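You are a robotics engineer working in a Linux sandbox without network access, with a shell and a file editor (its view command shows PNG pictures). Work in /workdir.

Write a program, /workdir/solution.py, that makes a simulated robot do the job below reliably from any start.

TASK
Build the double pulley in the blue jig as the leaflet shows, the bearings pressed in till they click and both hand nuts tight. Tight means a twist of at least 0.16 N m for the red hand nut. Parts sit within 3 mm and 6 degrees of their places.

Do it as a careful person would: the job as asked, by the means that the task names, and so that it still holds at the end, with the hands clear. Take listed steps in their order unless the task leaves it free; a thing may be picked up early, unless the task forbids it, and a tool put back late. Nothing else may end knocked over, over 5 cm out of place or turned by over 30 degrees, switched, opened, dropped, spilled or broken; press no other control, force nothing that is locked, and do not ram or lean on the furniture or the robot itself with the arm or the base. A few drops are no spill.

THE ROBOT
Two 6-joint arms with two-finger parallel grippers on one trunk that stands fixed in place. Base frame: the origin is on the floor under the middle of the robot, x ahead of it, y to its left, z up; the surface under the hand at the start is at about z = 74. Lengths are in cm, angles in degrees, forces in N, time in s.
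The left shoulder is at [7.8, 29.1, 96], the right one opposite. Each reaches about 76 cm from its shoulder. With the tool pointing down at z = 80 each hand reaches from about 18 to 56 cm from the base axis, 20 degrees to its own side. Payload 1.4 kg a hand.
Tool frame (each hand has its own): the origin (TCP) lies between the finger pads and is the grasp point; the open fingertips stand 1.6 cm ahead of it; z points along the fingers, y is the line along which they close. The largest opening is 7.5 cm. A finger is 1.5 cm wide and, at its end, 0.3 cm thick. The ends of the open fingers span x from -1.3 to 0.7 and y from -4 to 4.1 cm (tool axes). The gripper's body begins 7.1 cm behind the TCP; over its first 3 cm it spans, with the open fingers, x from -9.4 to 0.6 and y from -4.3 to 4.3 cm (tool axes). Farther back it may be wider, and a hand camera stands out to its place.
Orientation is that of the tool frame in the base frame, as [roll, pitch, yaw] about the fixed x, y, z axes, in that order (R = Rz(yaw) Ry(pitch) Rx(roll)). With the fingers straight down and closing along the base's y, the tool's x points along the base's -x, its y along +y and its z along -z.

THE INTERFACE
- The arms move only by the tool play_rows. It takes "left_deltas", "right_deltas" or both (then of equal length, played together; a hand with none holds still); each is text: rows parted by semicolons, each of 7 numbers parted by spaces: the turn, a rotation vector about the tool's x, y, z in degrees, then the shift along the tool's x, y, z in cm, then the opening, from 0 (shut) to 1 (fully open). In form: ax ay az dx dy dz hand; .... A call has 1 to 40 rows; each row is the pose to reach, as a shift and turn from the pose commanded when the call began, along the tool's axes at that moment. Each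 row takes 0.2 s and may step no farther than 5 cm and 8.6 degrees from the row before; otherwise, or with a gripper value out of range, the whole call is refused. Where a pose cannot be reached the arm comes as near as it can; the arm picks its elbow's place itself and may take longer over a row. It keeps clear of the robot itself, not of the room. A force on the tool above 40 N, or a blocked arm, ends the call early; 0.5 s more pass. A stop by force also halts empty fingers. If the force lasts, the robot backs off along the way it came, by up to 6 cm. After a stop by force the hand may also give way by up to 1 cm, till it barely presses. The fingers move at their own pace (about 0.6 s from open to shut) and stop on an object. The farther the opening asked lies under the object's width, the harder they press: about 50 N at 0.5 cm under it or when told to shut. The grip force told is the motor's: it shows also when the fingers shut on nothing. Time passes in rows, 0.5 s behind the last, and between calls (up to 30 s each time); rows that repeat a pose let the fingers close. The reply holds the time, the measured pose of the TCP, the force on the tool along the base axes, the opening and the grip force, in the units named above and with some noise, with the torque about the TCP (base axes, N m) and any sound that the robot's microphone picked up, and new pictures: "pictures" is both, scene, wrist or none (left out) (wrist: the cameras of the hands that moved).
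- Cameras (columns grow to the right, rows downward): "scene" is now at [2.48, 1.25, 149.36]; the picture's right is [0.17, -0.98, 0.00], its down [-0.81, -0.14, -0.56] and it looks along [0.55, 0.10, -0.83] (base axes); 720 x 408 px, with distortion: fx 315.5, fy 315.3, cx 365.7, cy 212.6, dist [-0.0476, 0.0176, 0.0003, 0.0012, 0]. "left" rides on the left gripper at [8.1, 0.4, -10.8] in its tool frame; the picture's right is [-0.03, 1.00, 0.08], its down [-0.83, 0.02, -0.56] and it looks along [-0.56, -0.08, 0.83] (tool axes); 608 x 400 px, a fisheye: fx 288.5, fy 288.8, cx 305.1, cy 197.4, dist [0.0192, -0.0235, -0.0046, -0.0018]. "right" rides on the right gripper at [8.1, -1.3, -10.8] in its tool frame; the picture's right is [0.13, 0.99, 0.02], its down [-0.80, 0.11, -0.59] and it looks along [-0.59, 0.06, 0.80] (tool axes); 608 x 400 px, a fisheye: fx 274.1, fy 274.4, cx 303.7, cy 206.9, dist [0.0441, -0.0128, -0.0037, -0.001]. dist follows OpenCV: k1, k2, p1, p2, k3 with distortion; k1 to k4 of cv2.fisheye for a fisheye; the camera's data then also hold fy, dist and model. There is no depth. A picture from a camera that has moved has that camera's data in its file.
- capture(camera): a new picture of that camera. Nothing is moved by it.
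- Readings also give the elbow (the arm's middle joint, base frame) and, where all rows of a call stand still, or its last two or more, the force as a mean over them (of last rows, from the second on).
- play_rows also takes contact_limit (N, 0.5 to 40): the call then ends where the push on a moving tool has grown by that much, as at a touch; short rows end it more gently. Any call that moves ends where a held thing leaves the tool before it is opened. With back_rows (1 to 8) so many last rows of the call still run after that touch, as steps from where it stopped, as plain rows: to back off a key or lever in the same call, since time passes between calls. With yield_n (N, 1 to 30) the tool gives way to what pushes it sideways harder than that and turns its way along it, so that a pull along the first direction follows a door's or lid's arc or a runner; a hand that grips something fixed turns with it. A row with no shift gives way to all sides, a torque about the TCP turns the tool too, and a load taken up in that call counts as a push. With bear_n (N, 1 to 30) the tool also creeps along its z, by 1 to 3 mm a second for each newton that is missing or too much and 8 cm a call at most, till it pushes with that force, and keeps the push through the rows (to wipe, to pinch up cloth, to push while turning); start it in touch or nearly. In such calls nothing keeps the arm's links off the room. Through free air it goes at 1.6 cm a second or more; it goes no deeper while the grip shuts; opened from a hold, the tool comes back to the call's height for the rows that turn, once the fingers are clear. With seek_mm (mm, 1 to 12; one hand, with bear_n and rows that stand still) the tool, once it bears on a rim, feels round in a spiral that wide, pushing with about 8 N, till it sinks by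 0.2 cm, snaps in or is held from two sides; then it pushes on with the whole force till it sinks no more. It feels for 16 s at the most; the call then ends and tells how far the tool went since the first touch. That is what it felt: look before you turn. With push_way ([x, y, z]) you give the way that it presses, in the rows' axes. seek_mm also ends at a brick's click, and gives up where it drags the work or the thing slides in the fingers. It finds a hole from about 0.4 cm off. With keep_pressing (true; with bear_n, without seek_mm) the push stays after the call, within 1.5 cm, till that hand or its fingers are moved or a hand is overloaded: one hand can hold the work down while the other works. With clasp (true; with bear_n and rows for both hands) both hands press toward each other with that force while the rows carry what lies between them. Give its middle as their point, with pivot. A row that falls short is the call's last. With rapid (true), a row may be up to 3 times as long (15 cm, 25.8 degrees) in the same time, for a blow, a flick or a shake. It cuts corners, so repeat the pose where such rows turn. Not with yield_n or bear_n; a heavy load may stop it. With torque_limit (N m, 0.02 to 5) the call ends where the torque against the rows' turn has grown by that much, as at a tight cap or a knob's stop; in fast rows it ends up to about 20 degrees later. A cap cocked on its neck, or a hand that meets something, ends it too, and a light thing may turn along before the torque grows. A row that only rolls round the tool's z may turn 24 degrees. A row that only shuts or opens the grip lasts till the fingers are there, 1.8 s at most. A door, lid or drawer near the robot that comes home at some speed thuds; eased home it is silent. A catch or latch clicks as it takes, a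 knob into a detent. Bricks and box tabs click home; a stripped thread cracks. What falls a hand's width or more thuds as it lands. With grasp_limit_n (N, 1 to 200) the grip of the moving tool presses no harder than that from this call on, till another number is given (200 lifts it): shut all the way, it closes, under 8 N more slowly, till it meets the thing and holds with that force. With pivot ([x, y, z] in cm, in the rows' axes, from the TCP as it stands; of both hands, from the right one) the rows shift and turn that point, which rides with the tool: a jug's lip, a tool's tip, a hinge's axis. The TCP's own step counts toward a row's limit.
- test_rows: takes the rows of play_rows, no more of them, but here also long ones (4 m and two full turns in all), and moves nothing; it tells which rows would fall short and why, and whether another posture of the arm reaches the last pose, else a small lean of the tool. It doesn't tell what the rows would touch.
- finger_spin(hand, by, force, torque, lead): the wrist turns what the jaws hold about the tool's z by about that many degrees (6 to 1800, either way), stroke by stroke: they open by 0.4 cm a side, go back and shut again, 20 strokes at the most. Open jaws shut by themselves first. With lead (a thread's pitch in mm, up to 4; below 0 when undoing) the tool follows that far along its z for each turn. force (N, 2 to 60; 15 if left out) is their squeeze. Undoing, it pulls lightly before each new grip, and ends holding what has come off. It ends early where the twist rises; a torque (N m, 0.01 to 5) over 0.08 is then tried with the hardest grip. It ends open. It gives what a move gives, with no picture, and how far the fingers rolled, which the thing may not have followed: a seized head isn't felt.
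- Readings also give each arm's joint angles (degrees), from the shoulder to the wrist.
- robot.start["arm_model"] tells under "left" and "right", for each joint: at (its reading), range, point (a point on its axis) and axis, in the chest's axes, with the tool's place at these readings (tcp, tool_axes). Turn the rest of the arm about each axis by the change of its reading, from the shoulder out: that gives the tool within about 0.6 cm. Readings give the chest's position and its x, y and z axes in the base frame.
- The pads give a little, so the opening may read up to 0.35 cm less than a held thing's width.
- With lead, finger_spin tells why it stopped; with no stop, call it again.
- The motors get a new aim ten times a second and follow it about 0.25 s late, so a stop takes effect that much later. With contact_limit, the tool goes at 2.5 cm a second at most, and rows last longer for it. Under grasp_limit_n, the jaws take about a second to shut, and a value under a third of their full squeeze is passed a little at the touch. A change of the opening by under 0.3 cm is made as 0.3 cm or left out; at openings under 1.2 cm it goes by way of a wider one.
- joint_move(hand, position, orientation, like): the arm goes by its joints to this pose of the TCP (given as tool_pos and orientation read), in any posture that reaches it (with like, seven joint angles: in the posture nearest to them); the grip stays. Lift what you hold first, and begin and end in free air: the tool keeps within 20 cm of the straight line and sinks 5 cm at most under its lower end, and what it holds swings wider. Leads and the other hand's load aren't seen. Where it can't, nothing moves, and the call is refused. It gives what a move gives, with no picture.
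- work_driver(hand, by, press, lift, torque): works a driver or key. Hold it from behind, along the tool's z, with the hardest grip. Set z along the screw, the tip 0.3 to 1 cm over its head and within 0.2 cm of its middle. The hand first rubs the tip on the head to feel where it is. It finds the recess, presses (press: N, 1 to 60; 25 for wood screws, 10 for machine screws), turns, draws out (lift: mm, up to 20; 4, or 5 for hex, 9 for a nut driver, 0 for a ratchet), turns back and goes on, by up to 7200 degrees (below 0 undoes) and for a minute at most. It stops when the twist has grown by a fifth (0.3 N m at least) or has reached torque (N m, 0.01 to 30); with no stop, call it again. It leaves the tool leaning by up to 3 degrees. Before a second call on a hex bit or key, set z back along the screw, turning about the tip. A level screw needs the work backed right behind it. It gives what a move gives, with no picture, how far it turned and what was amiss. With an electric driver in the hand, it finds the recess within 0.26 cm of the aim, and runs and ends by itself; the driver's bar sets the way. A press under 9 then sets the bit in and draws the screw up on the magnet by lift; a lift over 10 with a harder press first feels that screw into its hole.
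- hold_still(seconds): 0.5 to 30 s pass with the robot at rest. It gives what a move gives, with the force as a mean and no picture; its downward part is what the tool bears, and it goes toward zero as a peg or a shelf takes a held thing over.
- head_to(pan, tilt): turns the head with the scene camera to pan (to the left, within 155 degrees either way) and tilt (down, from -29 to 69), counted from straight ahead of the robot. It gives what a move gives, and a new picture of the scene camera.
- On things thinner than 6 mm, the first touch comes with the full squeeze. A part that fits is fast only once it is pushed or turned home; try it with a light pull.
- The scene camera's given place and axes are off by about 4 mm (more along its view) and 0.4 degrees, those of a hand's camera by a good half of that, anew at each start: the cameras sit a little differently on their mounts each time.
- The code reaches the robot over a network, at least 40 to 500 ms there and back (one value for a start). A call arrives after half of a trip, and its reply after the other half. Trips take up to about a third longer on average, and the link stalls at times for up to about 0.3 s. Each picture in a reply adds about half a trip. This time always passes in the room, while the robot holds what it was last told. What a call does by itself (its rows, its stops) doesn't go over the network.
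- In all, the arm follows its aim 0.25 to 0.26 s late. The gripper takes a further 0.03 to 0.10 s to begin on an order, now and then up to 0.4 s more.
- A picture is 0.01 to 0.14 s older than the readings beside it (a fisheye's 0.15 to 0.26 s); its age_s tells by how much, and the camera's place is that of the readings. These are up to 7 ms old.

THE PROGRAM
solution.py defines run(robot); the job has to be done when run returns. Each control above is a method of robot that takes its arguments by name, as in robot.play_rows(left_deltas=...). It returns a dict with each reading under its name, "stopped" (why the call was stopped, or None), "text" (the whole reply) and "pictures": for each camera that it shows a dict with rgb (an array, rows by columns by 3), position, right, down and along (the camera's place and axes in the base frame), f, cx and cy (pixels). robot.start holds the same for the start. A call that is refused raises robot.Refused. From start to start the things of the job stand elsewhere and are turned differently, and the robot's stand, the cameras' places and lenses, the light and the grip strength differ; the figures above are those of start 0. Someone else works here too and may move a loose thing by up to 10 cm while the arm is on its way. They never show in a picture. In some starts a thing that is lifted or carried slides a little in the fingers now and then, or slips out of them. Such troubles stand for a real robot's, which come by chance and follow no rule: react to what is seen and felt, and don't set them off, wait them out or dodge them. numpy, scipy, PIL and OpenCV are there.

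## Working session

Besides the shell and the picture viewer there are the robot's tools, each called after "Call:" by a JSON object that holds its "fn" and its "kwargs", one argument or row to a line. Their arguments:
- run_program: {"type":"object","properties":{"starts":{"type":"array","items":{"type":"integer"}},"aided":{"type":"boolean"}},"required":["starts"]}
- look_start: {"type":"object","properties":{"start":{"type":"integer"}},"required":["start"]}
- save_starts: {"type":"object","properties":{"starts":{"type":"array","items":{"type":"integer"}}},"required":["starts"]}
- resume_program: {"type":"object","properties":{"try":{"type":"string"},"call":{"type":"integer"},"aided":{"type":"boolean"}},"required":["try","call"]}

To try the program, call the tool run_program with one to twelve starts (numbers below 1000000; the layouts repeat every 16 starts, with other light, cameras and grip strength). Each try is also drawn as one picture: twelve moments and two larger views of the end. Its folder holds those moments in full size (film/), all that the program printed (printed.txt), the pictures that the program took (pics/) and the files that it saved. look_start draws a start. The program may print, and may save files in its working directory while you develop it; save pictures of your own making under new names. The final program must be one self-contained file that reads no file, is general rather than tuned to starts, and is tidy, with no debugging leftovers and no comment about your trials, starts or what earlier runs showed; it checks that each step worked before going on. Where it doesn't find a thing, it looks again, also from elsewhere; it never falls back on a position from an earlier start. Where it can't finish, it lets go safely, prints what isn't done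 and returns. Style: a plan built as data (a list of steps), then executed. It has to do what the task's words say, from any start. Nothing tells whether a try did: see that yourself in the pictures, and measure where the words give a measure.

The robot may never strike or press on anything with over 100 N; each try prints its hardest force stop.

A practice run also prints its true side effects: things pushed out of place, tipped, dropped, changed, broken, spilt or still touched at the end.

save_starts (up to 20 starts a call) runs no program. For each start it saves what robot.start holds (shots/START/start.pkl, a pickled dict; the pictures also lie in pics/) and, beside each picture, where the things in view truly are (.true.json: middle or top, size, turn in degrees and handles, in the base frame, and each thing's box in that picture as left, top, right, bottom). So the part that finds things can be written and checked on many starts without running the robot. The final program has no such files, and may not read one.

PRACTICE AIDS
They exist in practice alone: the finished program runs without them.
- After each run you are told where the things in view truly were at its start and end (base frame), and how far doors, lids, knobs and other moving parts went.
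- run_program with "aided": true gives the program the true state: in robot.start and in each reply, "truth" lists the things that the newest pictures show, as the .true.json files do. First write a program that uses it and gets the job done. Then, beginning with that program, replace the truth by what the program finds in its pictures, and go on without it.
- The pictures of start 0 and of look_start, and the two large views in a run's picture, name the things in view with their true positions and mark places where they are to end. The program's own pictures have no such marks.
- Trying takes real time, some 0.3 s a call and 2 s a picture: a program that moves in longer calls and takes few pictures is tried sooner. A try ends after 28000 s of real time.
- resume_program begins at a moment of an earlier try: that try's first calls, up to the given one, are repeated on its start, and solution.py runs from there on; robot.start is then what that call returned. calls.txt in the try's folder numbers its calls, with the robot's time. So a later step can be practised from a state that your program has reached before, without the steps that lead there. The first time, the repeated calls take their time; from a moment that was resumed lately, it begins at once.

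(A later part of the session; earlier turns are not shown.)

```bash
cd /workdir && cat src/l_skills.py src/m_plan.py
```

```text
# --------------------------------------------------------------------------------------
# Handling the parts.
# --------------------------------------------------------------------------------------


@dataclass
class Seat:
    """Heights of a part's foot over the studded plate's: where it ends, where it has to find
    a pin or a rim on its way down, and how far short of its end it may stay till it is pressed."""
    height: float
    mouths: tuple
    short: float = 0.0


SEATS = {
    PLATE: Seat(0.0, (0.62,)),
    GUARD: Seat(PLATE_TOP, (2.05,)),
    BUSH: Seat(PLATE_TOP, (STUD_TOP,)),
    WHEEL: Seat(1.2, (STUD_TOP, 2.55)),
    BEARING: Seat(2.65, (STUD_TOP,), short=0.65),
    SPACER: Seat(3.65, (STUD_TOP,)),
    COVER: Seat(4.65, (STUD_TOP,)),
    NUT: Seat(6.0, (STUD_TOP,)),
}
NUT_HOME = 5.05
ON_BEARING = Grip(BEARING.height, 0.0, 1.4)
IN_FINGERS = np.r_[0.02, 0.01, 0.02, np.radians([0.4, 1.0, 0.4])]


class Fitter:
    def __init__(self, robot):
        self.body = Body(robot)
        self.belief, self.workplace = self.body.belief, Workplace(self.body)
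        self.fitted, self.clicked = {}, set()

    # Looking.

    def watch(self, arm, thing, stir=spread(0.04, 0.0, 0.0, 0.6)):
        view = View(self.body, arm.side)
        view.follow(thing, stir)
        return view

    def watch_load(self, arm):
        """Make sure that the held thing is still there, and see how it sits in the fingers."""
        if not self.holds(arm):
            raise Setback(f"the {arm.held.kind.name} slipped out of the fingers")
        View(self.body, arm.side).follow(arm.held, IN_FINGERS, arm.place @ pose(PINCH))

    @staticmethod
    def holds(arm):
        return arm.held is not None and arm.opening > arm.held_width - 0.45

    def survey(self):
        self.workplace.survey()

    # Taking and leaving.

    def take(self, carry):
        thing, arm, name = carry.thing, self.body.use(carry.side), carry.thing.kind.name
        planned = self.belief.place(thing) @ carry.hold
        arm.travel(planned, carry.grip.gap)
        self.workplace.review(self.watch(arm, thing))
        if thing.missing or np.abs(difference(self.belief.place(thing) @ carry.hold, planned) / spread(1.5, 1.5, 15, 15)).max() > 1:
            raise Setback(f"the {name} is not where it was")
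        self.close_in(arm, thing, carry.hold, (thing.kind.height - carry.grip.low) + 0.8)
        self.grasp(arm, thing, carry.grip)
        arm.glide(arm.within_reach(shifted(arm.place, 3 * Z)), stride=0.7)
        self.watch_load(arm)

    def close_in(self, arm, thing, hold, clearance):
        """Bring the open fingers down around a thing, checking the way by eye."""
        height = clearance
        for _ in range(9):
            arm.glide(shifted(self.belief.place(thing) @ hold, height * Z), stride=1.0 if height else 0.5)
            if self.watch(arm, thing).misses(thing):
                thing.missing = True
                raise Setback(f"the {thing.kind.name} does not show between the fingers")
            error = difference(arm.place, self.belief.place(thing) @ hold)[:3]
            if not height and np.abs(error).max() < 0.13 + 0.02 * _:
                return
            blocked = np.abs(error[:2]).max() > 0.35 + 0.05 * _ if height else error[2] > 0.6
            height = clearance if blocked else 0.0
        raise Setback(f"the fingers do not get round the {thing.kind.name}")

    def grasp(self, arm, thing, grip):
        arm.shut()
        if abs(arm.opening - grip.width * self.belief.scale) > 0.35:
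            width = arm.opening
            arm.open(grip.gap)
            raise Setback(f"the fingers shut to {width:.1f} cm, which does not suit the {thing.kind.name}")
        self.belief.hand_over(thing, arm.side)
        arm.held, arm.held_width, pinch = thing, arm.opening, pose(apply(arm.place, PINCH))
        self.belief.unsettle(thing, spread(0.12, 0.02, 0.7, 3.0), pinch)
        View(self.body, arm.side).follow(thing, spread(0.03, 0.01, 0.3, 1.2), pinch)

    def release(self, arm, carrier, gap):
        thing = arm.held
        self.belief.hand_over(thing, carrier)
        arm.open(gap)
        return thing

    def set_down(self, arm, place):
        """Stand the held thing on the table."""
        arm.travel(place @ inverse(arm.load))
        for height, stride in ((1.2, 1.0), (-0.1, 0.25)):
            self.watch_load(arm)
            arm.glide(shifted(place @ inverse(arm.load), height * Z), stride)
        thing = self.release(arm, None, arm.held_width + 2.0)
        self.belief.lay(thing, pose(self.belief.place(thing)[:3, 3] * [1, 1, 0], place[:3, :3]))
        arm.rise()
        self.workplace.review(self.watch(arm, thing))

    def gather(self):
        """Move the parts that the pulley would later bar the hand from."""
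        for thing in self.workplace.loose():
            if thing.missing or thing.kind is PLATE:
                continue
            now, later = Planner(self.workplace), Planner(self.workplace, finished=True)
            place = self.belief.place(thing)
            if later.carry(thing, place, place).cost > now.carry(thing, place, place).cost + 12:
                carry = now.relay(thing, self.seat(thing.kind, 0), later)
                if carry.cost < UNFIT:
                    self.take(carry)
                    self.set_down(self.body.arms[carry.side], carry.goal)

    # Fitting.

    @property
    def base(self):
        return self.fitted.get((PLATE, 0), self.workplace.jig)

    def seat_estimate(self, kind, stud, height=None):
        height = (SEATS[kind].height if height is None else height) + (FLOOR if self.base.kind is JIG else 0)
        return self.belief.frame(self.base) @ self.belief.scaled(pose([stud * STUD, 0, height]))

    def seat(self, kind, stud, height=None):
        return self.seat_estimate(kind, stud, height).place

    def fetch(self, kind, stud):
        """Get a part of a kind into a hand that can bring it to its seat, if need be by way of the table."""
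        for _ in range(3):
            things = self.workplace.supply(kind)
            planner, seat = Planner(self.workplace), self.seat(kind, stud, SEATS[kind].height + SEATS[kind].short)
            direct = min((planner.carry(thing, self.belief.place(thing), seat) for thing in things), key=lambda c: c.cost)
            relay = planner.relay(direct.thing, seat, planner)
            if min(direct.cost, relay.cost) > UNFIT:
                direct.thing.missing = True
                raise Setback(f"no hand can get at the {kind.name}")
            if direct.cost <= relay.cost:
                self.take(direct)
                return self.body.arms[direct.side], inverse(seat) @ direct.goal, direct.grip
            self.take(relay)
            self.set_down(self.body.arms[relay.side], relay.goal)
        raise Setback(f"the {kind.name} does not come within reach")

    def fit(self, kind, stud):
        """Put a part of a kind on its seat: on one of the studs (1 or -1) or midway between them (0)."""
        arm, turned, grip = self.fetch(kind, stud)
        thing, seat = arm.held, SEATS[kind]

        def goal(height):
            return self.seat(kind, stud, height) @ turned

        arm.travel(goal(seat.height) @ inverse(arm.load))
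        self.watch_load(arm)
        for mouth in seat.mouths:
            self.enter(arm, goal, mouth, np.clip(mouth - seat.height, 0.45, 1.0))
        self.slide_down(arm, goal, seat.height + seat.short)
        if kind is NUT:
            arm.orbit(arm.place, goal(seat.height)[:3, 3], -30, rate=4, push=1.5)
        self.release(arm, None, grip.gap)
        self.confirm(arm, thing, stud, seat.short)

    def offset(self, thing, goal):
        return difference(self.belief.place(thing), goal)

    def enter(self, arm, goal, mouth, depth):
        """Lower the held thing so deep past a height at which it has to find a pin or a rim."""
        thing = arm.held

        def passed():
            self.watch_base(arm)
            offset = self.offset(thing, goal(mouth))
            return offset[2] < -depth / 2 and np.abs(offset[:2]).max() < 0.6

        for attempt in range(4):
            for _ in range(3):
                arm.glide(goal(mouth + 0.6) @ inverse(arm.load))
                self.watch_base(arm)
                if np.abs(self.offset(thing, goal(mouth))[:2]).max() < 0.25:
                    break
            arm.glide(goal(mouth - depth) @ inverse(arm.load), stride=0.15)
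            if passed():
                return
            if abs(self.offset(thing, goal(mouth))[2]) < depth / 2:
                resting = self.seat_estimate(thing.kind, 0, mouth - 0.04).inverse() @ self.belief.frame(thing)
                self.belief.settle(resting, spread(np.inf, 0.08, np.inf, np.inf))
            arm.rub(goal(mouth + 0.45 - depth) @ inverse(arm.load), push=1.5, radius=0.35 + 0.07 * attempt,
                    twist=min(12 / thing.kind.reach, 5) if thing.kind.period == 180 else 0)
            if passed():
                return
        raise Setback(f"the {thing.kind.name} does not go on")

    def stir_base(self):
        """Allow for the play that the studded plate has in the jig."""
        if self.base.kind is PLATE:
            self.belief.unsettle(self.base, spread(0.05, 0, 0, 0.35))

    def watch_base(self, arm):
        self.stir_base()
        self.watch_load(arm)

    def slide_down(self, arm, goal, height):
        for push in (0, 2.0, 4.0):
            if push:
                arm.rub(goal(height) @ inverse(arm.load), push, radius=0.15, twist=0, turns=2)
            else:
                arm.glide(goal(height) @ inverse(arm.load), stride=0.3)
            self.watch_base(arm)
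            if self.offset(arm.held, goal(height))[2] < 0.35:
                return
        raise Setback(f"the {arm.held.kind.name} sticks on its way down")

    def confirm(self, arm, thing, stud, short=0.0):
        """Rise, see that a thing lies on its seat or at most so far short of it, and count it as fitted."""
        turned = Estimate(pose(axes=turn(Z, heading(self.belief.relative(thing, self.base).place[:3, 0]))))
        self.belief.put(thing, thing.carrier, self.belief.frame(thing.carrier).inverse() @ self.seat_estimate(thing.kind, stud) @ turned)
        self.belief.unsettle(thing, spread(0.1, 0.2 + short / 3, 1.5 + 5 * short, 1.5))
        arm.rise()
        self.stir_base()
        shown = self.watch(arm, thing, spread(0.03, 0.05, 0.4, 0.5)).shows(thing)
        seated = (self.seat_estimate(thing.kind, stud) @ turned).inverse() @ self.belief.frame(thing)
        if not shown or (np.abs(seated.place[:3, 3]) > 0.27 + short * Z).any() or tilt(seated.place) > 18 / thing.kind.reach:
            thing.missing = not shown and thing.carrier is None
            raise Setback(f"the {thing.kind.name} does not lie on its seat")
        self.belief.settle(seated, spread(0.2 if thing.kind is PLATE else 0.05, (0.1 if thing.kind is NUT else 0.04) + short, 0.4 + 20 * short, np.inf))
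        self.belief.hand_over(thing, self.base)
        self.fitted[thing.kind, stud] = thing

    # Pressing the bearings in.

    def press(self, stud):
        """Push a bearing down, with a fingertip on either side of the stud, until it clicks."""
        bearing, tip = self.fitted[BEARING, stud], FINGERTIPS[0] - 0.15 * X
        _, side, pitch, yaw = Planner(self.workplace).sweep(self.belief.place(bearing), ON_BEARING, 0)
        arm, axes, clicks = self.body.use(side), tool_axes(yaw, pitch), self.body.clicks

        def over(height):
            foot = self.belief.relative(bearing, self.base).place[2, 3] / self.belief.scale
            return pose(self.seat(BEARING, stud, foot + BEARING.height)[:3, 3] + height * Z - axes @ tip, axes)

        arm.travel(over(0), 2.8)
        self.watch(arm, self.base)
        if stud not in self.clicked:
            for _ in range(4):
                arm.glide(over(0.6), stride=0.7)
                self.watch(arm, self.base)
                if np.abs(difference(arm.place, over(0))[:2]).max() < 0.15:
                    break
            arm.gap = ON_BEARING.gap
            arm.glide(over(0), stride=0.15)
            arm.push(tip, 32, until=lambda: self.body.clicks > clicks)
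            arm.open(2.8)
            if self.body.clicks == clicks:
                raise Setback("the bearing did not click")
            self.clicked.add(stud)
        self.confirm(arm, bearing, stud)

    # Screwing the nuts down.

    def tighten(self, stud):
        nut, grip = self.fitted[NUT, stud], GRIPS[NUT][0]
        planner, place = Planner(self.workplace), self.belief.place(nut)
        span = 144 if planner.sweep(place, grip, 144)[0] < planner.sweep(place, grip, 72)[0] + 4 else 72
        _, side, pitch, first = planner.sweep(place, grip, span)
        arm, stops = self.body.use(side), 0

        def hold(yaw):
            return pose(self.belief.place(nut)[:3, 3]) @ grip.hold(self.belief.scale, yaw, pitch)

        def aligned():
            return first - 28 + wrapped(heading(self.belief.place(nut)[:3, 0]) - first + 28, NUT.period)

        arm.travel(hold(aligned()), grip.gap)
        for _ in range(3600 // span):
            self.watch(arm, nut, spread(0.01, 0.03, 0.1, 1.5))
            for _ in range(3):
                arm.glide(hold(aligned()))
                if np.abs(difference(arm.place, hold(aligned()))[:3]).max() < 0.25:
                    break
            yaw = aligned()
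            arm.shut()
            if abs(arm.opening - grip.width * self.belief.scale) > 0.35:
                raise Setback("the fingers missed the hand nut")
            before = arm.place
            stroke, rate, torque = (-38, 1, 0.4) if stops else (first - span - yaw, 4, 0.2)
            stopped = arm.orbit(hold(yaw), self.belief.place(nut)[:3, 3], stroke, rate, push=1.5, torque_limit=torque)
            stops = stops + 1 if stopped and "torque" in stopped else 0
            by = np.degrees(difference(arm.place, before)[5])
            self.belief.put(nut, self.base, self.belief.relative(nut, self.base) @ Estimate(pose(by / 2400 * Z, turn(Z, by))))
            self.stir_base()
            arm.open(grip.gap)
            if stops == 3:
                arm.rise()
                if self.belief.relative(nut, self.base).place[2, 3] > (NUT_HOME + 0.25) * self.belief.scale:
                    raise Setback("the hand nut jams above the plate")
                return
            arm.orbit(hold(yaw + by), self.belief.place(nut)[:3, 3], aligned() - yaw - by, rate=7)
        raise Setback("the hand nut does not get tight")

    # Ending.

    def let_go(self):
        """Leave both hands empty and clear of everything."""
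        for arm in self.body.arms.values():
            if self.holds(arm):
                planner = Planner(self.workplace)
                places = np.array([place @ pose(axes=turn(Z, yaw)) for place in planner.free_places(arm.held.kind)
                                   for yaw in np.arange(0, 360, arm.held.kind.period or 30)])
                costs = [planner.costs(arm.side, place @ inverse(arm.load), arm.held_width + 2, 2.5) for place in places]
                self.set_down(arm, places[np.argmin(costs)])
            elif arm.held:
                thing = self.release(arm, None, 3.0)
                self.belief.lay(thing, pose(self.belief.place(thing)[:3, 3] * [1, 1, 0]))
                thing.missing = True
            elif not arm.gap:
                arm.open(arm.opening + 2)
            arm.rise()

    def withdraw(self):
        for arm in self.body.arms.values():
            arm.park()


# --------------------------------------------------------------------------------------
# The plan, in the leaflet's order.
# --------------------------------------------------------------------------------------

TRIES = 7


@dataclass
class Step:
    text: str
    action: object
    arguments: tuple = ()


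def build_plan():
    def on_both_studs(text, action, *arguments):
        return [Step(text.format(name), action, (*arguments, stud)) for name, stud in (("first", 1), ("second", -1))]

    return [
        Step("find the jig and the parts", Fitter.survey),
        Step("bring out the parts that lie behind the jig", Fitter.gather),
        Step("lay the studded plate in the jig", Fitter.fit, (PLATE, 0)),
        Step("stand the guard on its pins", Fitter.fit, (GUARD, 0)),
        *on_both_studs("put the {} bush on", Fitter.fit, BUSH),
        *on_both_studs("put the {} wheel on", Fitter.fit, WHEEL),
        *on_both_studs("put the {} bearing on", Fitter.fit, BEARING),
        *on_both_studs("press the {} bearing in till it clicks", Fitter.press),
        *on_both_studs("put the {} spacer on", Fitter.fit, SPACER),
        Step("lay the drilled plate on", Fitter.fit, (COVER, 0)),
        *on_both_studs("put the {} hand nut on", Fitter.fit, NUT),
        *on_both_studs("tighten the {} hand nut", Fitter.tighten),
        Step("take the hands away", Fitter.withdraw),
    ]


def carry_out(fitter, step):
    """Try a step until it works, beginning each try with empty hands. Returns whether it did."""
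    for _ in range(TRIES):
        try:
            fitter.let_go()
            step.action(fitter, *step.arguments)
            return True
        except Setback as setback:
            print(f"To {step.text}: {setback}.")
    return False


def run(robot):
    fitter, plan = Fitter(robot), build_plan()
    for index, step in enumerate(plan):
        if not carry_out(fitter, step):
            carry_out(fitter, plan[-1])
            print("Not done:", "; ".join(left.text for left in plan[index:-1] or plan[-1:]) + ".")
            return
    print("The pulley is built.")
```

```bash
cd /workdir && cat src/k_planner.py src/b_sizes.py
```

```text
# --------------------------------------------------------------------------------------
# Choosing an arm and a hold. Every choice has a cost, and the cheapest is taken.
# --------------------------------------------------------------------------------------

UNFIT = 60.0  # from this cost on, a choice is not to be tried
PITCHES = np.arange(0, 51, 5)


@dataclass(eq=False)
class Grip:
    """A way to take a part: with the fingertips so far above its foot, at a spot of this width."""
    low: float
    width: float
    gap: float
    yaws: tuple = (0,)
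    rolls: tuple = (0,)
    along: float = 0.0
    surcharge: float = 0.0

    def hold(self, scale, yaw, pitch, roll=0.0):
        """The tool's pose in the part's frame."""
        axes = turn(Z, yaw) @ turn(X, roll) @ tool_axes(0, pitch)
        height = self.low * scale - ((FINGERTIPS - PINCH) @ axes[2]).min() - self.width / 2 * abs(axes[2, 1])
        return pose([self.along * scale, 0, height] - axes @ PINCH, axes)


GRIPS = {
    PLATE: [Grip(2.6, 0.9, 4.0, yaws=tuple(range(0, 360, 15)), along=STUD)],
    GUARD: [Grip(2.7, 1.35, 3.5, yaws=(90,)), Grip(2.7, 4.15, 6.0, surcharge=1)],
    BUSH: [Grip(1.15, 1.62, 3.5)],
    WHEEL: [Grip(0.4, 6.9, FULL_OPENING)],
    BEARING: [Grip(0.3, 2.45, 4.0)],
    SPACER: [Grip(0.3, 1.78, 3.5)],
    COVER: [Grip(0.0, 4.32, 5.7, rolls=(-8, 0, 8)), Grip(0.0, 4.4, 6.2, yaws=(-15, 15), rolls=(-10, 0, 10), surcharge=10)],
    NUT: [Grip(1.13, 3.9, 6.0)],
}


def hand_spheres(gap):
    """Spheres that fill the fingers, the gripper, the wrist and the camera, as rows of centre and radius."""
    rows = [[8.4, 0, -11.4, 2.3], [-4.4, 0, -16.6, 4.5], [-4.4, 0, -24, 5]]
    rows += [[x, 3.0 * side, -9.8, 3.0] for x in (-6.5, -2.3) for side in BOTH]
    for z, count in ((1.45, 2), (0.8, 3), (0, 3), (-1, 4), (-2, 4), (-3.2, 4), (-5, 5)):
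        radius = np.interp(z, FINGER_FRONT[4:, 1], FINGER_FRONT[4:, 0]) / 2
        front = np.interp(z, FINGER_PAD[3:, 1], FINGER_PAD[3:, 0])
        rows += [[x, side * (gap / 2 + radius), z, radius]
                 for x in np.linspace(front + radius, FINGER_PAD[0, 0] - radius, count) for side in BOTH]
    return np.array(rows)


@dataclass
class Block:
    """An obstacle: a box around a pose, with its upright edges rounded."""
    place: np.ndarray
    half: np.ndarray
    corner: float = 0.0

    def distance(self, points):
        beyond = np.abs(apply(inverse(self.place), points)) - self.half + [self.corner, self.corner, 0]
        aside = np.linalg.norm(np.maximum(beyond[..., :2], 0), axis=-1) + np.minimum(beyond[..., :2].max(axis=-1), 0)
        both = np.stack([aside - self.corner, beyond[..., 2]])
        return np.linalg.norm(np.maximum(both, 0), axis=0) + np.minimum(both.max(axis=0), 0)


ROBOT_SHELF = Block(pose([0, 0, 85]), np.array([15, 42, 15]))


@dataclass
class Carry:
    """How to bring a thing to a pose with one hand."""
    cost: float
    thing: Thing
    side: str
    grip: Grip
    hold: np.ndarray
    goal: np.ndarray


class Planner:
    """Rates tool poses in the workplace as it is now, or with the finished pulley in the jig."""

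    def __init__(self, workplace, finished=False):
        self.workplace, self.belief, self.rated = workplace, workplace.belief, {}
        self.blocks, scale = [ROBOT_SHELF], self.belief.scale
        for thing in self.belief.known():
            for prism in thing.kind.prisms if thing.carrier not in SHOULDERS else []:
                half = np.r_[np.ptp(prism.loops[0], axis=0), prism.high - prism.low] / 2 * scale
                corner = half[:2].min() * (len(prism.loops[0]) > 16)
                self.blocks.append(Block(self.belief.place(thing) @ pose(prism.centre * scale), half, corner))
        if workplace.rest is not None:
            self.blocks.append(Block(self.belief.place(None) @ workplace.rest @ pose(-0.9 * Z), np.array([5.5, 4, 0.4]), 3))
        if finished:
            self.blocks.append(Block(self.belief.place(workplace.jig) @ pose(4.7 * Z), np.array([8.1, 3.5, 4.7]), 3.5))

    def awkwardness(self, side, tools):
        """The cost of the arm's posture at tool poses: near its joints' ends, or stretched."""
        angles = self.belief.angles_for(side, tools)
        margin = joint_margin(angles)
        return (np.maximum(14 - margin, 0) ** 2 / 25 + np.maximum(58 - angles[:, 2], 0) ** 2 / 120
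                + np.maximum(38 - angles[:, 2], 0) ** 2 / 4 + (angles[:, 5] / 90) ** 2 + UNFIT * (margin < 1.5))

    def crowding(self, tools, gap):
        """The cost of what the hand comes near at tool poses."""
        spheres = hand_spheres(gap)
        centres, radii = spheres[:, :3] @ tools[:, :3, :3].transpose(0, 2, 1) + tools[:, None, :3, 3], spheres[:, 3]
        heights = centres[..., 2] - self.belief.table
        distances = [0.87 * self.workplace.to_leaflet[cells(centres)] + 0.45 * heights, heights + 9 * (radii < 2)]
        distances += [block.distance(centres) for block in self.blocks if block.distance(tools[0, :3, 3]) < 22]
        wanted = np.clip(radii, 0.7, 1.5)
        lacks = np.array([np.maximum(1 - (distance - radii) / wanted, 0).max(axis=1) for distance in distances])
        return (2 * lacks ** 2 + 40 * np.maximum(lacks - 1, 0)).sum(axis=0)

    def costs(self, side, tools, gap, lift):
        """The cost of working at tool poses and of rising from them by so much."""
        flat = tools.reshape(-1, 4, 4)
        costs = np.maximum(self.awkwardness(side, flat), self.awkwardness(side, pose(lift * Z) @ flat))
        pitch, roll = np.degrees(np.arcsin([-flat[:, 2, 0], flat[:, 2, 1]]))
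        costs += ((pitch - 15) / 20) ** 2 + (roll / 8) ** 2
        if (costs < UNFIT).any():
            costs[costs < UNFIT] += self.crowding(flat[costs < UNFIT], gap)
        return costs.reshape(tools.shape[:-2])

    def rate(self, side, kind, grip, place):
        """All holds of a grip, and their costs with the part at a pose. Holds in a column are alike for the part."""
        key = side, grip, place.tobytes()
        if key not in self.rated:
            holds = [grip.hold(self.belief.scale, *angles) for angles in itertools.product(grip.yaws, PITCHES, grip.rolls)]
            holds = np.array([pose(axes=turn(Z, angle)) @ holds for angle in np.arange(0, 360, kind.period or 15)])
            in_jig = np.linalg.norm((place - self.belief.place(self.workplace.jig))[:2, 3]) < 6
            costs = self.costs(side, place @ holds, grip.gap, lift=7 if in_jig else 2.5)
            self.rated[key] = holds, costs * (2 if in_jig else 1) + grip.surcharge / 2
        return self.rated[key]

    def carry(self, thing, start, goal):
        """The best way to bring a thing from one pose to another with one hand."""
        options = []
        for side, grip in itertools.product(SHOULDERS, GRIPS[thing.kind]):
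            (holds, taking), (_, leaving) = (self.rate(side, thing.kind, grip, place) for place in (start, goal))
            totals = taking.min(axis=0) + leaving.min(axis=0)
            first, last = (holds[costs[:, totals.argmin()].argmin(), totals.argmin()] for costs in (taking, leaving))
            options.append(Carry(totals.min(), thing, side, grip, first, goal @ last @ inverse(first)))
        return min(options, key=lambda option: option.cost)

    def free_places(self, kind):
        """Poses on the bare table, spread over the arms' reach, with room for a part and the fingers."""
        points = GROUND[::6, ::6] + (self.belief.table + 0.5) * Z
        room = np.min([depth_in(self.workplace.area)[::6, ::6], *(block.distance(points) for block in self.blocks)], axis=0)
        merit = np.minimum(room - kind.reach, 4) - np.linalg.norm((points[..., :2] - [38, 0]) / [15, 30], axis=-1)
        merit[room < kind.reach + 1] = -np.inf
        for _ in range(10):
            point = points[np.unravel_index(merit.argmax(), merit.shape)]
            for yaw in np.arange(0, kind.period or 1, 30) if np.isfinite(merit.max()) else []:
                yield pose(point - 0.5 * Z, turn(Z, yaw))
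            merit[np.linalg.norm(points - point, axis=-1) < 7] = -np.inf

    def relay(self, thing, goal, later):
        """The best first leg of a way that leads by a place on the table; `later` rates taking it up again."""
        options = [Carry(np.inf, thing, None, None, None, None)]
        for place in later.free_places(thing.kind):
            options.append(self.carry(thing, self.belief.place(thing), place))
            options[-1].cost += max(self.carry(thing, place, goal).cost, later.carry(thing, place, place).cost / 2)
            options[-1].cost += 4 + 5 * thing.kind.raised
        return min(options, key=lambda option: option.cost)

    def sweep(self, place, grip, span):
        """The cost, arm, pitch and first yaw with which a hand best goes clockwise round a part by a span."""
        options, yaws = [], np.arange(-180, 180, 12)
        for side, pitch in itertools.product(SHOULDERS, (5, 10, 15, 20, 25, 30)):
            holds = np.array([grip.hold(self.belief.scale, yaw, pitch) for yaw in yaws])
            costs = self.costs(side, pose(place[:3, 3]) @ holds, grip.gap, lift=1)
            worst = np.max([np.roll(costs, shift) for shift in range(span // 12 + 1)], axis=0)
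            options.append((worst.min(), side, pitch, yaws[worst.argmin()]))
        return min(options)


@dataclass(eq=False)
class Kind:
    """A kind of part at its nominal size."""
    name: str
    prisms: list
    outline: np.ndarray
    height: float
    waist: float  # the height of the middle of what shows of it
    weight: float
    period: float = 0.0  # the turn after which it looks the same again; 0 if it is round
    raised: float = 0.0  # how high above the table it waits
    faint: bool = False  # its edges are often washed out

    @property
    def reach(self):
        return np.linalg.norm(self.outline, axis=1).max()

    @property
    def corners(self):
        return np.array([[*point, level] for point in self.outline for level in (0, self.height)])


STUD, PIN = 4.6, 1.3
FLOOR, PLATE_TOP, STUD_TOP = 1.93, 0.4, 6.45
BOTH = (1, -1)

JIG = Kind("jig", [
    Prism(BLUE, oblong(23.0, 9.95, 0.3), 0.05, 1.83, shows="top sides"),
    Prism(BLUE, oblong(15.14, 5.54), 1.83, 2.44, [oblong(14.36, 4.76)]),
    *[Prism(STEEL, circle(0.62, 10.2 * x, 3.7 * y), 1.83, 2.07, shows="top") for x in BOTH for y in BOTH],
    *[Prism(STEEL, circle(0.4, 10.2 * x, 3.7 * y), 1.83, 2.23, shows="") for x in BOTH for y in BOTH],
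], oblong(23.0, 10.0), height=2.45, waist=1.0, weight=0.0, period=180)
PLATE = Kind("studded plate", [
    Prism(STEEL, oblong(13.96, 4.36, 0.69), 0, 0.33, shows="top"),
    *[Prism(STEEL, circle(0.453, STUD * x), PLATE_TOP, 5.08, shows="bottom sides") for x in BOTH],
    *[Prism(STEEL, circle(0.48, STUD * x), 5.08, 6.36, shows="bottom sides") for x in BOTH],
    *[Prism(STEEL, circle(0.4, STUD * x), 6.36, STUD_TOP, shows="top") for x in BOTH],
    *[Prism(STEEL, circle(0.272, 0, PIN * y), PLATE_TOP, 2.05) for y in BOTH],
], oblong(14.0, 4.4), height=STUD_TOP, waist=0.3, weight=2.7, period=180)
GUARD = Kind("guard", [
    Prism(ORANGE, oblong(1.394, 4.18, 0.08), 0.04, 4.13, [circle(0.35, 0, PIN * y) for y in BOTH]),
], oblong(1.4, 4.2), height=4.15, waist=2.1, weight=0.25, period=180)
BUSH = Kind("bush", [
    Prism(BRASS, circle(1.28), 0, 0.67, [circle(0.5)]),
    Prism(BRASS, circle(0.83), 0.67, 2.085, [circle(0.5)], "top sides"),
], circle(1.3), height=2.15, waist=0.9, weight=0.35)
WHEEL = Kind("wheel", [
    Prism(BLACK, circle(3.5), 0.065, 0.085, [circle(0.95)], "top"),
    Prism(BLACK, circle(2.8), 0.1, 2.05, [circle(1.37)], ""),
    Prism(BLACK, circle(3.5), 1.91, 2.06, [circle(1.37)], "top"),
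], circle(3.5), height=2.2, waist=1.1, weight=0.7)
BEARING = Kind("bearing", [
    Prism(STEEL, circle(1.3), 0.05, 0.9, [circle(0.52)], ""),
    Prism(RED, circle(1.16), 0.96, 0.97, [circle(0.7)], "top"),
], circle(1.3), height=1.0, waist=0.9, weight=0.25, faint=True)
SPACER = Kind("spacer", [
    Prism(WHITE, circle(0.96), 0.05, 0.9, [circle(0.51)]),
], circle(0.95), height=1.0, waist=0.8, weight=0.03, faint=True)
COVER = Kind("drilled plate", [
    Prism(STEEL, oblong(13.92, 4.355), 0, 0.4, [circle(0.54, STUD * x) for x in BOTH], "top bottom"),
], oblong(14.0, 4.4), height=0.4, waist=0.3, weight=1.9, period=180, raised=1.15, faint=True)
NUT = Kind("hand nut", [
    Prism(RED, circle(1.1), 0.08, 1.12, [circle(0.525)], "bottom sides"),
    Prism(RED, star(1.752, 0.291, 0.026), 1.12, 2.23, [circle(0.525)]),
], circle(2.07), height=2.4, waist=1.7, weight=0.15, period=72)

# A finger in the tool's axes: seen from the front (outward from its pad, z) and its pad (x, z).
FINGER_FRONT = np.array([[0.0, 1.62], [0.1, -1.0], [0.35, -6.0], [2.5, -6.0], [2.5, -5.0], [0.8, -1.0], [0.3, 1.62]])
FINGER_PAD = np.array([[0.65, 1.62], [0.65, -6.0], [-9.4, -6.0], [-9.4, -4.6], [-6.0, -3.7], [-3.5, -2.0],
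                       [-2.0, -0.6], [-0.5, 1.62]])
```

```bash
cd /workdir && cat src/g_robot.py src/a_geometry.py
```

```text
# --------------------------------------------------------------------------------------
# Moving the arms. Goals are true poses; the belief turns them into what the motors read.
# --------------------------------------------------------------------------------------

FULL_OPENING = 7.5
TRAVEL_HEIGHT = 11.5
PINCH = np.array([-0.1, 0.0, 1.0])  # the middle of the pads' ends
FINGERTIPS = np.array([[0.65, 0.0, 1.62], [-0.5, 0.0, 1.62]])
FRICTION_LAG = np.array([0.26, 0.5, 0.4, 0.33, 0.2, 0.29])
STIFFNESS = np.radians([8000, 8000, 8000, 1000, 1000, 1000])  # N cm for a degree
BACKLASH = np.array([0.17, 0, 0, 0, 0.1, 0.1])


class Setback(Exception):
    """A step went wrong and has to be tried afresh."""


def eased(count):
    """Shares of a way, from just after 0 up to 1, that start and end gently."""
    return (1 - np.cos(np.linspace(0, np.pi, count + 1)[1:])) / 2


class Body:
    """The robot, its latest readings and the belief that they feed."""

    def __init__(self, robot):
        self.robot, self.belief, self.readings, self.clicks = robot, Belief(), dict(robot.start), 0
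        self.arms = {side: Arm(self, side) for side in SHOULDERS}

    def call(self, control, **arguments):
        try:
            reply = getattr(self.robot, control)(**arguments)
        except self.robot.Refused as refusal:
            raise Setback(f"the robot refused {control}: {refusal}") from refusal
        self.readings.update(reply)
        self.clicks += len(re.findall(r"heard:.*(?:snap|click)", reply["text"]))
        for side, arm in self.arms.items():
            self.belief.read(side, arm.angles)
        return reply

    def aim_at_readings(self):
        """A stop or a move by the joints leaves both arms aiming at where they are."""
        for arm in self.arms.values():
            arm.command = arm.reading

    def use(self, side):
        """One arm, with the other out of its way."""
        for arm in self.arms.values():
            if arm.side != side:
                arm.park()
        return self.arms[side]


class Arm:
    def __init__(self, body, side):
        self.body, self.belief, self.side = body, body.belief, side
        self.command, self.command_is_known, self.gap = self.reading, True, FULL_OPENING
        self.held, self.held_width = None, 0.0

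    def sensed(self, name):
        return np.asarray(self.body.readings[f"{self.side}_{name}"], float)

    @property
    def reading(self):
        return pose(self.sensed("tool_pos"), Rotation.from_euler("xyz", self.sensed("orientation"), True).as_matrix())

    @property
    def angles(self):
        return joint_angles(self.side, self.reading)

    @property
    def opening(self):
        return float(self.sensed("opening"))

    @property
    def place(self):
        return self.belief.place(self.side)

    @property
    def load(self):
        """The pose of the held thing in the tool's frame."""
        return self.belief.relative(self.held, self.side).place

    def play(self, commands, **options):
        """Send poses as the motors read them, one a row. Returns why it stopped, or None."""
        rows = [self.command]
        for command in commands:
            start, step = rows[-1], difference(command, rows[-1])
            count = int(max(np.linalg.norm(step[:3]) / 4.8, np.degrees(np.linalg.norm(step[3:])) / 8.3)) + 1
            rows += [nudged(start, step * (index + 1) / count) for index in range(count)]
        for first in range(1, len(rows), 40):
            steps = inverse(self.command) @ np.array(rows[first:first + 40])
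            table = [[*np.degrees(rotation_vector(step[:3, :3])), *step[:3, 3], self.gap / FULL_OPENING] for step in steps]
            text = "; ".join(" ".join(f"{value:.4f}" for value in row) for row in table)
            reply = self.body.call("play_rows", **{f"{self.side}_deltas": text}, **options)
            stopped = reply["stopped"] or ("out of reach" if "out of reach" in reply["text"] else None)
            if stopped:
                self.command_is_known = False
                self.body.aim_at_readings()
                return stopped
            self.command = rows[first:first + 40][-1]
        return None

    def strain(self, angles, force, point):
        """How far the soft joints must be told to go on for a point on the tool to exert a force."""
        return force @ joint_slopes(link_frames(self.side, angles), point)[:3] / STIFFNESS

    def play_angles(self, path, **options):
        if self.held:
            weight, middle = self.held.kind.weight * self.belief.scale ** 3, apply(self.load, Z)
            path = [angles + self.strain(angles, weight * Z, middle) for angles in path]
        return self.play([link_frames(self.side, angles)[-1] for angles in np.clip(path, *JOINT_RANGES.T)], **options)

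    def move(self, path):
        stopped = self.play_angles(path)
        if stopped:
            raise Setback(f"the {self.side} arm was stopped: {stopped}")

    def shut(self):
        self.gap = 0.0
        self.play([self.command] * 2)

    def open(self, gap):
        """Stop pressing on anything, and open the fingers."""
        self.held, self.gap = None, min(gap, FULL_OPENING)
        self.play_angles([self.angles] * 2)

    def swing(self, goal):
        """Move briskly by the joints to a true pose, without dipping on the way."""
        start, end = self.angles, self.belief.angles_for(self.side, goal)
        tools = [link_frames(self.side, angles)[-1] for angles in np.linspace(start, end, 7)]
        steps = np.array([difference(*pair) for pair in itertools.pairwise(tools)]).reshape(-1, 2, 3)
        shares = np.r_[eased(int(6 * (np.linalg.norm(steps, axis=2) / [2.2, np.radians(5.0)]).max()) + 2), 1]
        path = np.array([link_frames(self.side, start + (end - start) * share)[-1] for share in shares])
        path[:, 2, 3] = np.maximum(path[:, 2, 3], min(tools[0][2, 3], tools[-1][2, 3]))
        self.move(joint_angles(self.side, path))

    def glide(self, goal, stride=0.5):
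        """Move on a straight line to a true pose, leading each joint by its friction."""
        start, step = self.place, difference(goal, self.place)
        count = int(max(np.linalg.norm(step[:3]) / stride, np.degrees(np.linalg.norm(step[3:])) / 4)) + 3
        shares = np.r_[0, eased(count)]
        path = self.belief.angles_for(self.side, np.array([nudged(start, step * share) for share in shares]))
        leads = FRICTION_LAG * np.tanh(np.diff(path, axis=0) / np.diff(shares)[:, None] / 0.08)
        self.move([*(path[1:] + leads), path[-1] + leads[-1], path[-1]])

    def rub(self, centre, push, radius, twist, turns=4):
        """Bear down lightly on the held thing and circle with it round a true pose, outward and back."""
        point, shares = self.load[:3, 3], np.linspace(0, 1, 8 * turns + 1)
        sizes, phases = np.interp(shares, [0, 0.7, 1], [0, 1, 0]), 2 * np.pi * turns * shares
        steps = np.zeros((len(shares), 6))
        steps[:, [0, 1, 5]] = np.c_[radius * np.cos(phases), radius * np.sin(phases), np.radians(twist) * np.sin(0.62 * phases)]
        tools = [nudged(centre @ pose(point), size * step) @ pose(-point) for size, step in zip(sizes, steps)]
        path = self.belief.angles_for(self.side, np.array(tools))
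        leads = (FRICTION_LAG + BACKLASH) * np.tanh(np.diff(path, axis=0) / 0.05)
        pressed = self.strain(path[0], -push * Z, point)
        self.move([*(path[1:] + leads + pressed), path[-1] + pressed])

    def push(self, point, most, until):
        """Press down with a point of the tool, harder and harder till something happens, then ease off."""
        angles, force, stopped = self.angles, 0, None
        while force < most and not until() and not stopped:
            stopped = self.play_angles([angles + self.strain(angles, -(force + more) * Z, point) for more in (1.3, 2.7, 4)])
            force += 4
        self.play_angles([angles + self.strain(angles, -less * Z, point) for less in np.linspace(0 if stopped else force, 0, 8)[1:]])

    def orbit(self, start, axis, by, rate, push=0.0, **options):
        """From a true pose, go round the upright through a point. Returns why it stopped, or None."""
        turns = [pose(axis, turn(Z, angle)) @ pose(-axis) for angle in np.linspace(0, by, int(abs(by) / rate) + 2)]
        path = self.belief.angles_for(self.side, np.array(turns[1:]) @ start)
        return self.play_angles([angles + self.strain(angles, -push * Z, PINCH) for angles in path], **options)

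    def within_reach(self, tool):
        """A pose, drawn in toward the shoulder as far as it takes to reach it."""
        inward = unit((SHOULDERS[self.side] - tool[:3, 3]) * [1, 1, 0])
        tools = np.array([shifted(tool, inward * distance) for distance in np.arange(0, 20, 0.25)])
        angles = self.belief.angles_for(self.side, tools)
        return tools[np.argmax((joint_margin(angles) > 1.5) & (angles[:, 2] > 34))]

    def above(self, tool):
        """The pose over a given one at which the fingers and their load pass over everything."""
        points = np.vstack([FINGERTIPS, apply(self.load, self.held.kind.corners)]) if self.held else FINGERTIPS
        lowest = apply(tool, points)[:, 2].min() - self.belief.table
        return self.within_reach(shifted(tool, max(TRAVEL_HEIGHT - lowest, 0) * Z))

    def rise(self):
        if self.above(self.place)[2, 3] > self.place[2, 3] + 0.7:
            self.glide(self.above(self.place), stride=1.0)
        if not self.command_is_known:
            # After a stop the motors' aim is known only roughly; a move to a stated pose fixes it again.
            self.command_is_known = True
            self.body.aim_at_readings()
            self.body.call("joint_move", hand=self.side, position=self.sensed("tool_pos").tolist(),
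                           orientation=self.sensed("orientation").tolist())

    def travel(self, tool, gap=None):
        """Go up, and across to above a true pose."""
        self.rise()
        self.gap = self.gap if gap is None else gap
        self.swing(self.above(tool))

    def park(self):
        outward = np.sign(SHOULDERS[self.side][1])
        parked = pose([22, 55 * outward, 98], tool_axes(55 * outward, 0))
        if np.linalg.norm(difference(parked, self.place)[:3]) > 4:
            self.travel(parked, FULL_OPENING)


import itertools
import re
from contextlib import contextmanager
from dataclasses import dataclass

import cv2
import numpy as np
from scipy.spatial.transform import Rotation

# --------------------------------------------------------------------------------------
# Poses. Lengths are in cm, angles in degrees unless a name says otherwise.
# --------------------------------------------------------------------------------------

X, Y, Z = np.eye(3)


def rotation(vector_rad):
    return cv2.Rodrigues(np.asarray(vector_rad, float))[0]


def turn(axis, angle):
    return rotation(np.radians(angle) * np.asarray(axis))


def rotation_vector(matrix):
    """The rotation vector of a matrix, in radians."""
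    skew = (matrix - matrix.T)[[2, 0, 1], [1, 2, 0]] / 2
    sine, cosine = np.linalg.norm(skew), (np.trace(matrix) - 1) / 2
    if cosine < 0:
        return Rotation.from_matrix(matrix).as_rotvec()
    return skew * (np.arctan2(sine, cosine) / sine if sine > 1e-9 else 1.0)


def pose(position=(0, 0, 0), axes=np.eye(3)):
    matrix = np.eye(4)
    matrix[:3, :3], matrix[:3, 3] = axes, position
    return matrix


def inverse(matrix):
    return pose(-matrix[:3, :3].T @ matrix[:3, 3], matrix[:3, :3].T)


def apply(matrix, points):
    return np.asarray(points) @ matrix[:3, :3].T + matrix[:3, 3]


def nudged(matrix, step):
    """The pose shifted by step[:3] and turned about its own origin by step[3:] (radians)."""
    return pose(matrix[:3, 3] + step[:3], rotation(step[3:]) @ matrix[:3, :3])


def shifted(matrix, shift):
    return pose(matrix[:3, 3] + shift, matrix[:3, :3])


def difference(to, start):
    """The step that nudges one pose into another."""
    return np.concatenate([to[:3, 3] - start[:3, 3], rotation_vector(to[:3, :3] @ start[:3, :3].T)])


def unit(vectors):
    return vectors / (np.linalg.norm(vectors, axis=-1, keepdims=True) + 1e-12)


def heading(vector):
    return np.degrees(np.arctan2(vector[1], vector[0]))


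def wrapped(angle, period=360.0):
    return (angle + period / 2) % period - period / 2


def tilt(matrix):
    return np.degrees(np.arccos(np.clip(matrix[2, 2], -1, 1)))
```

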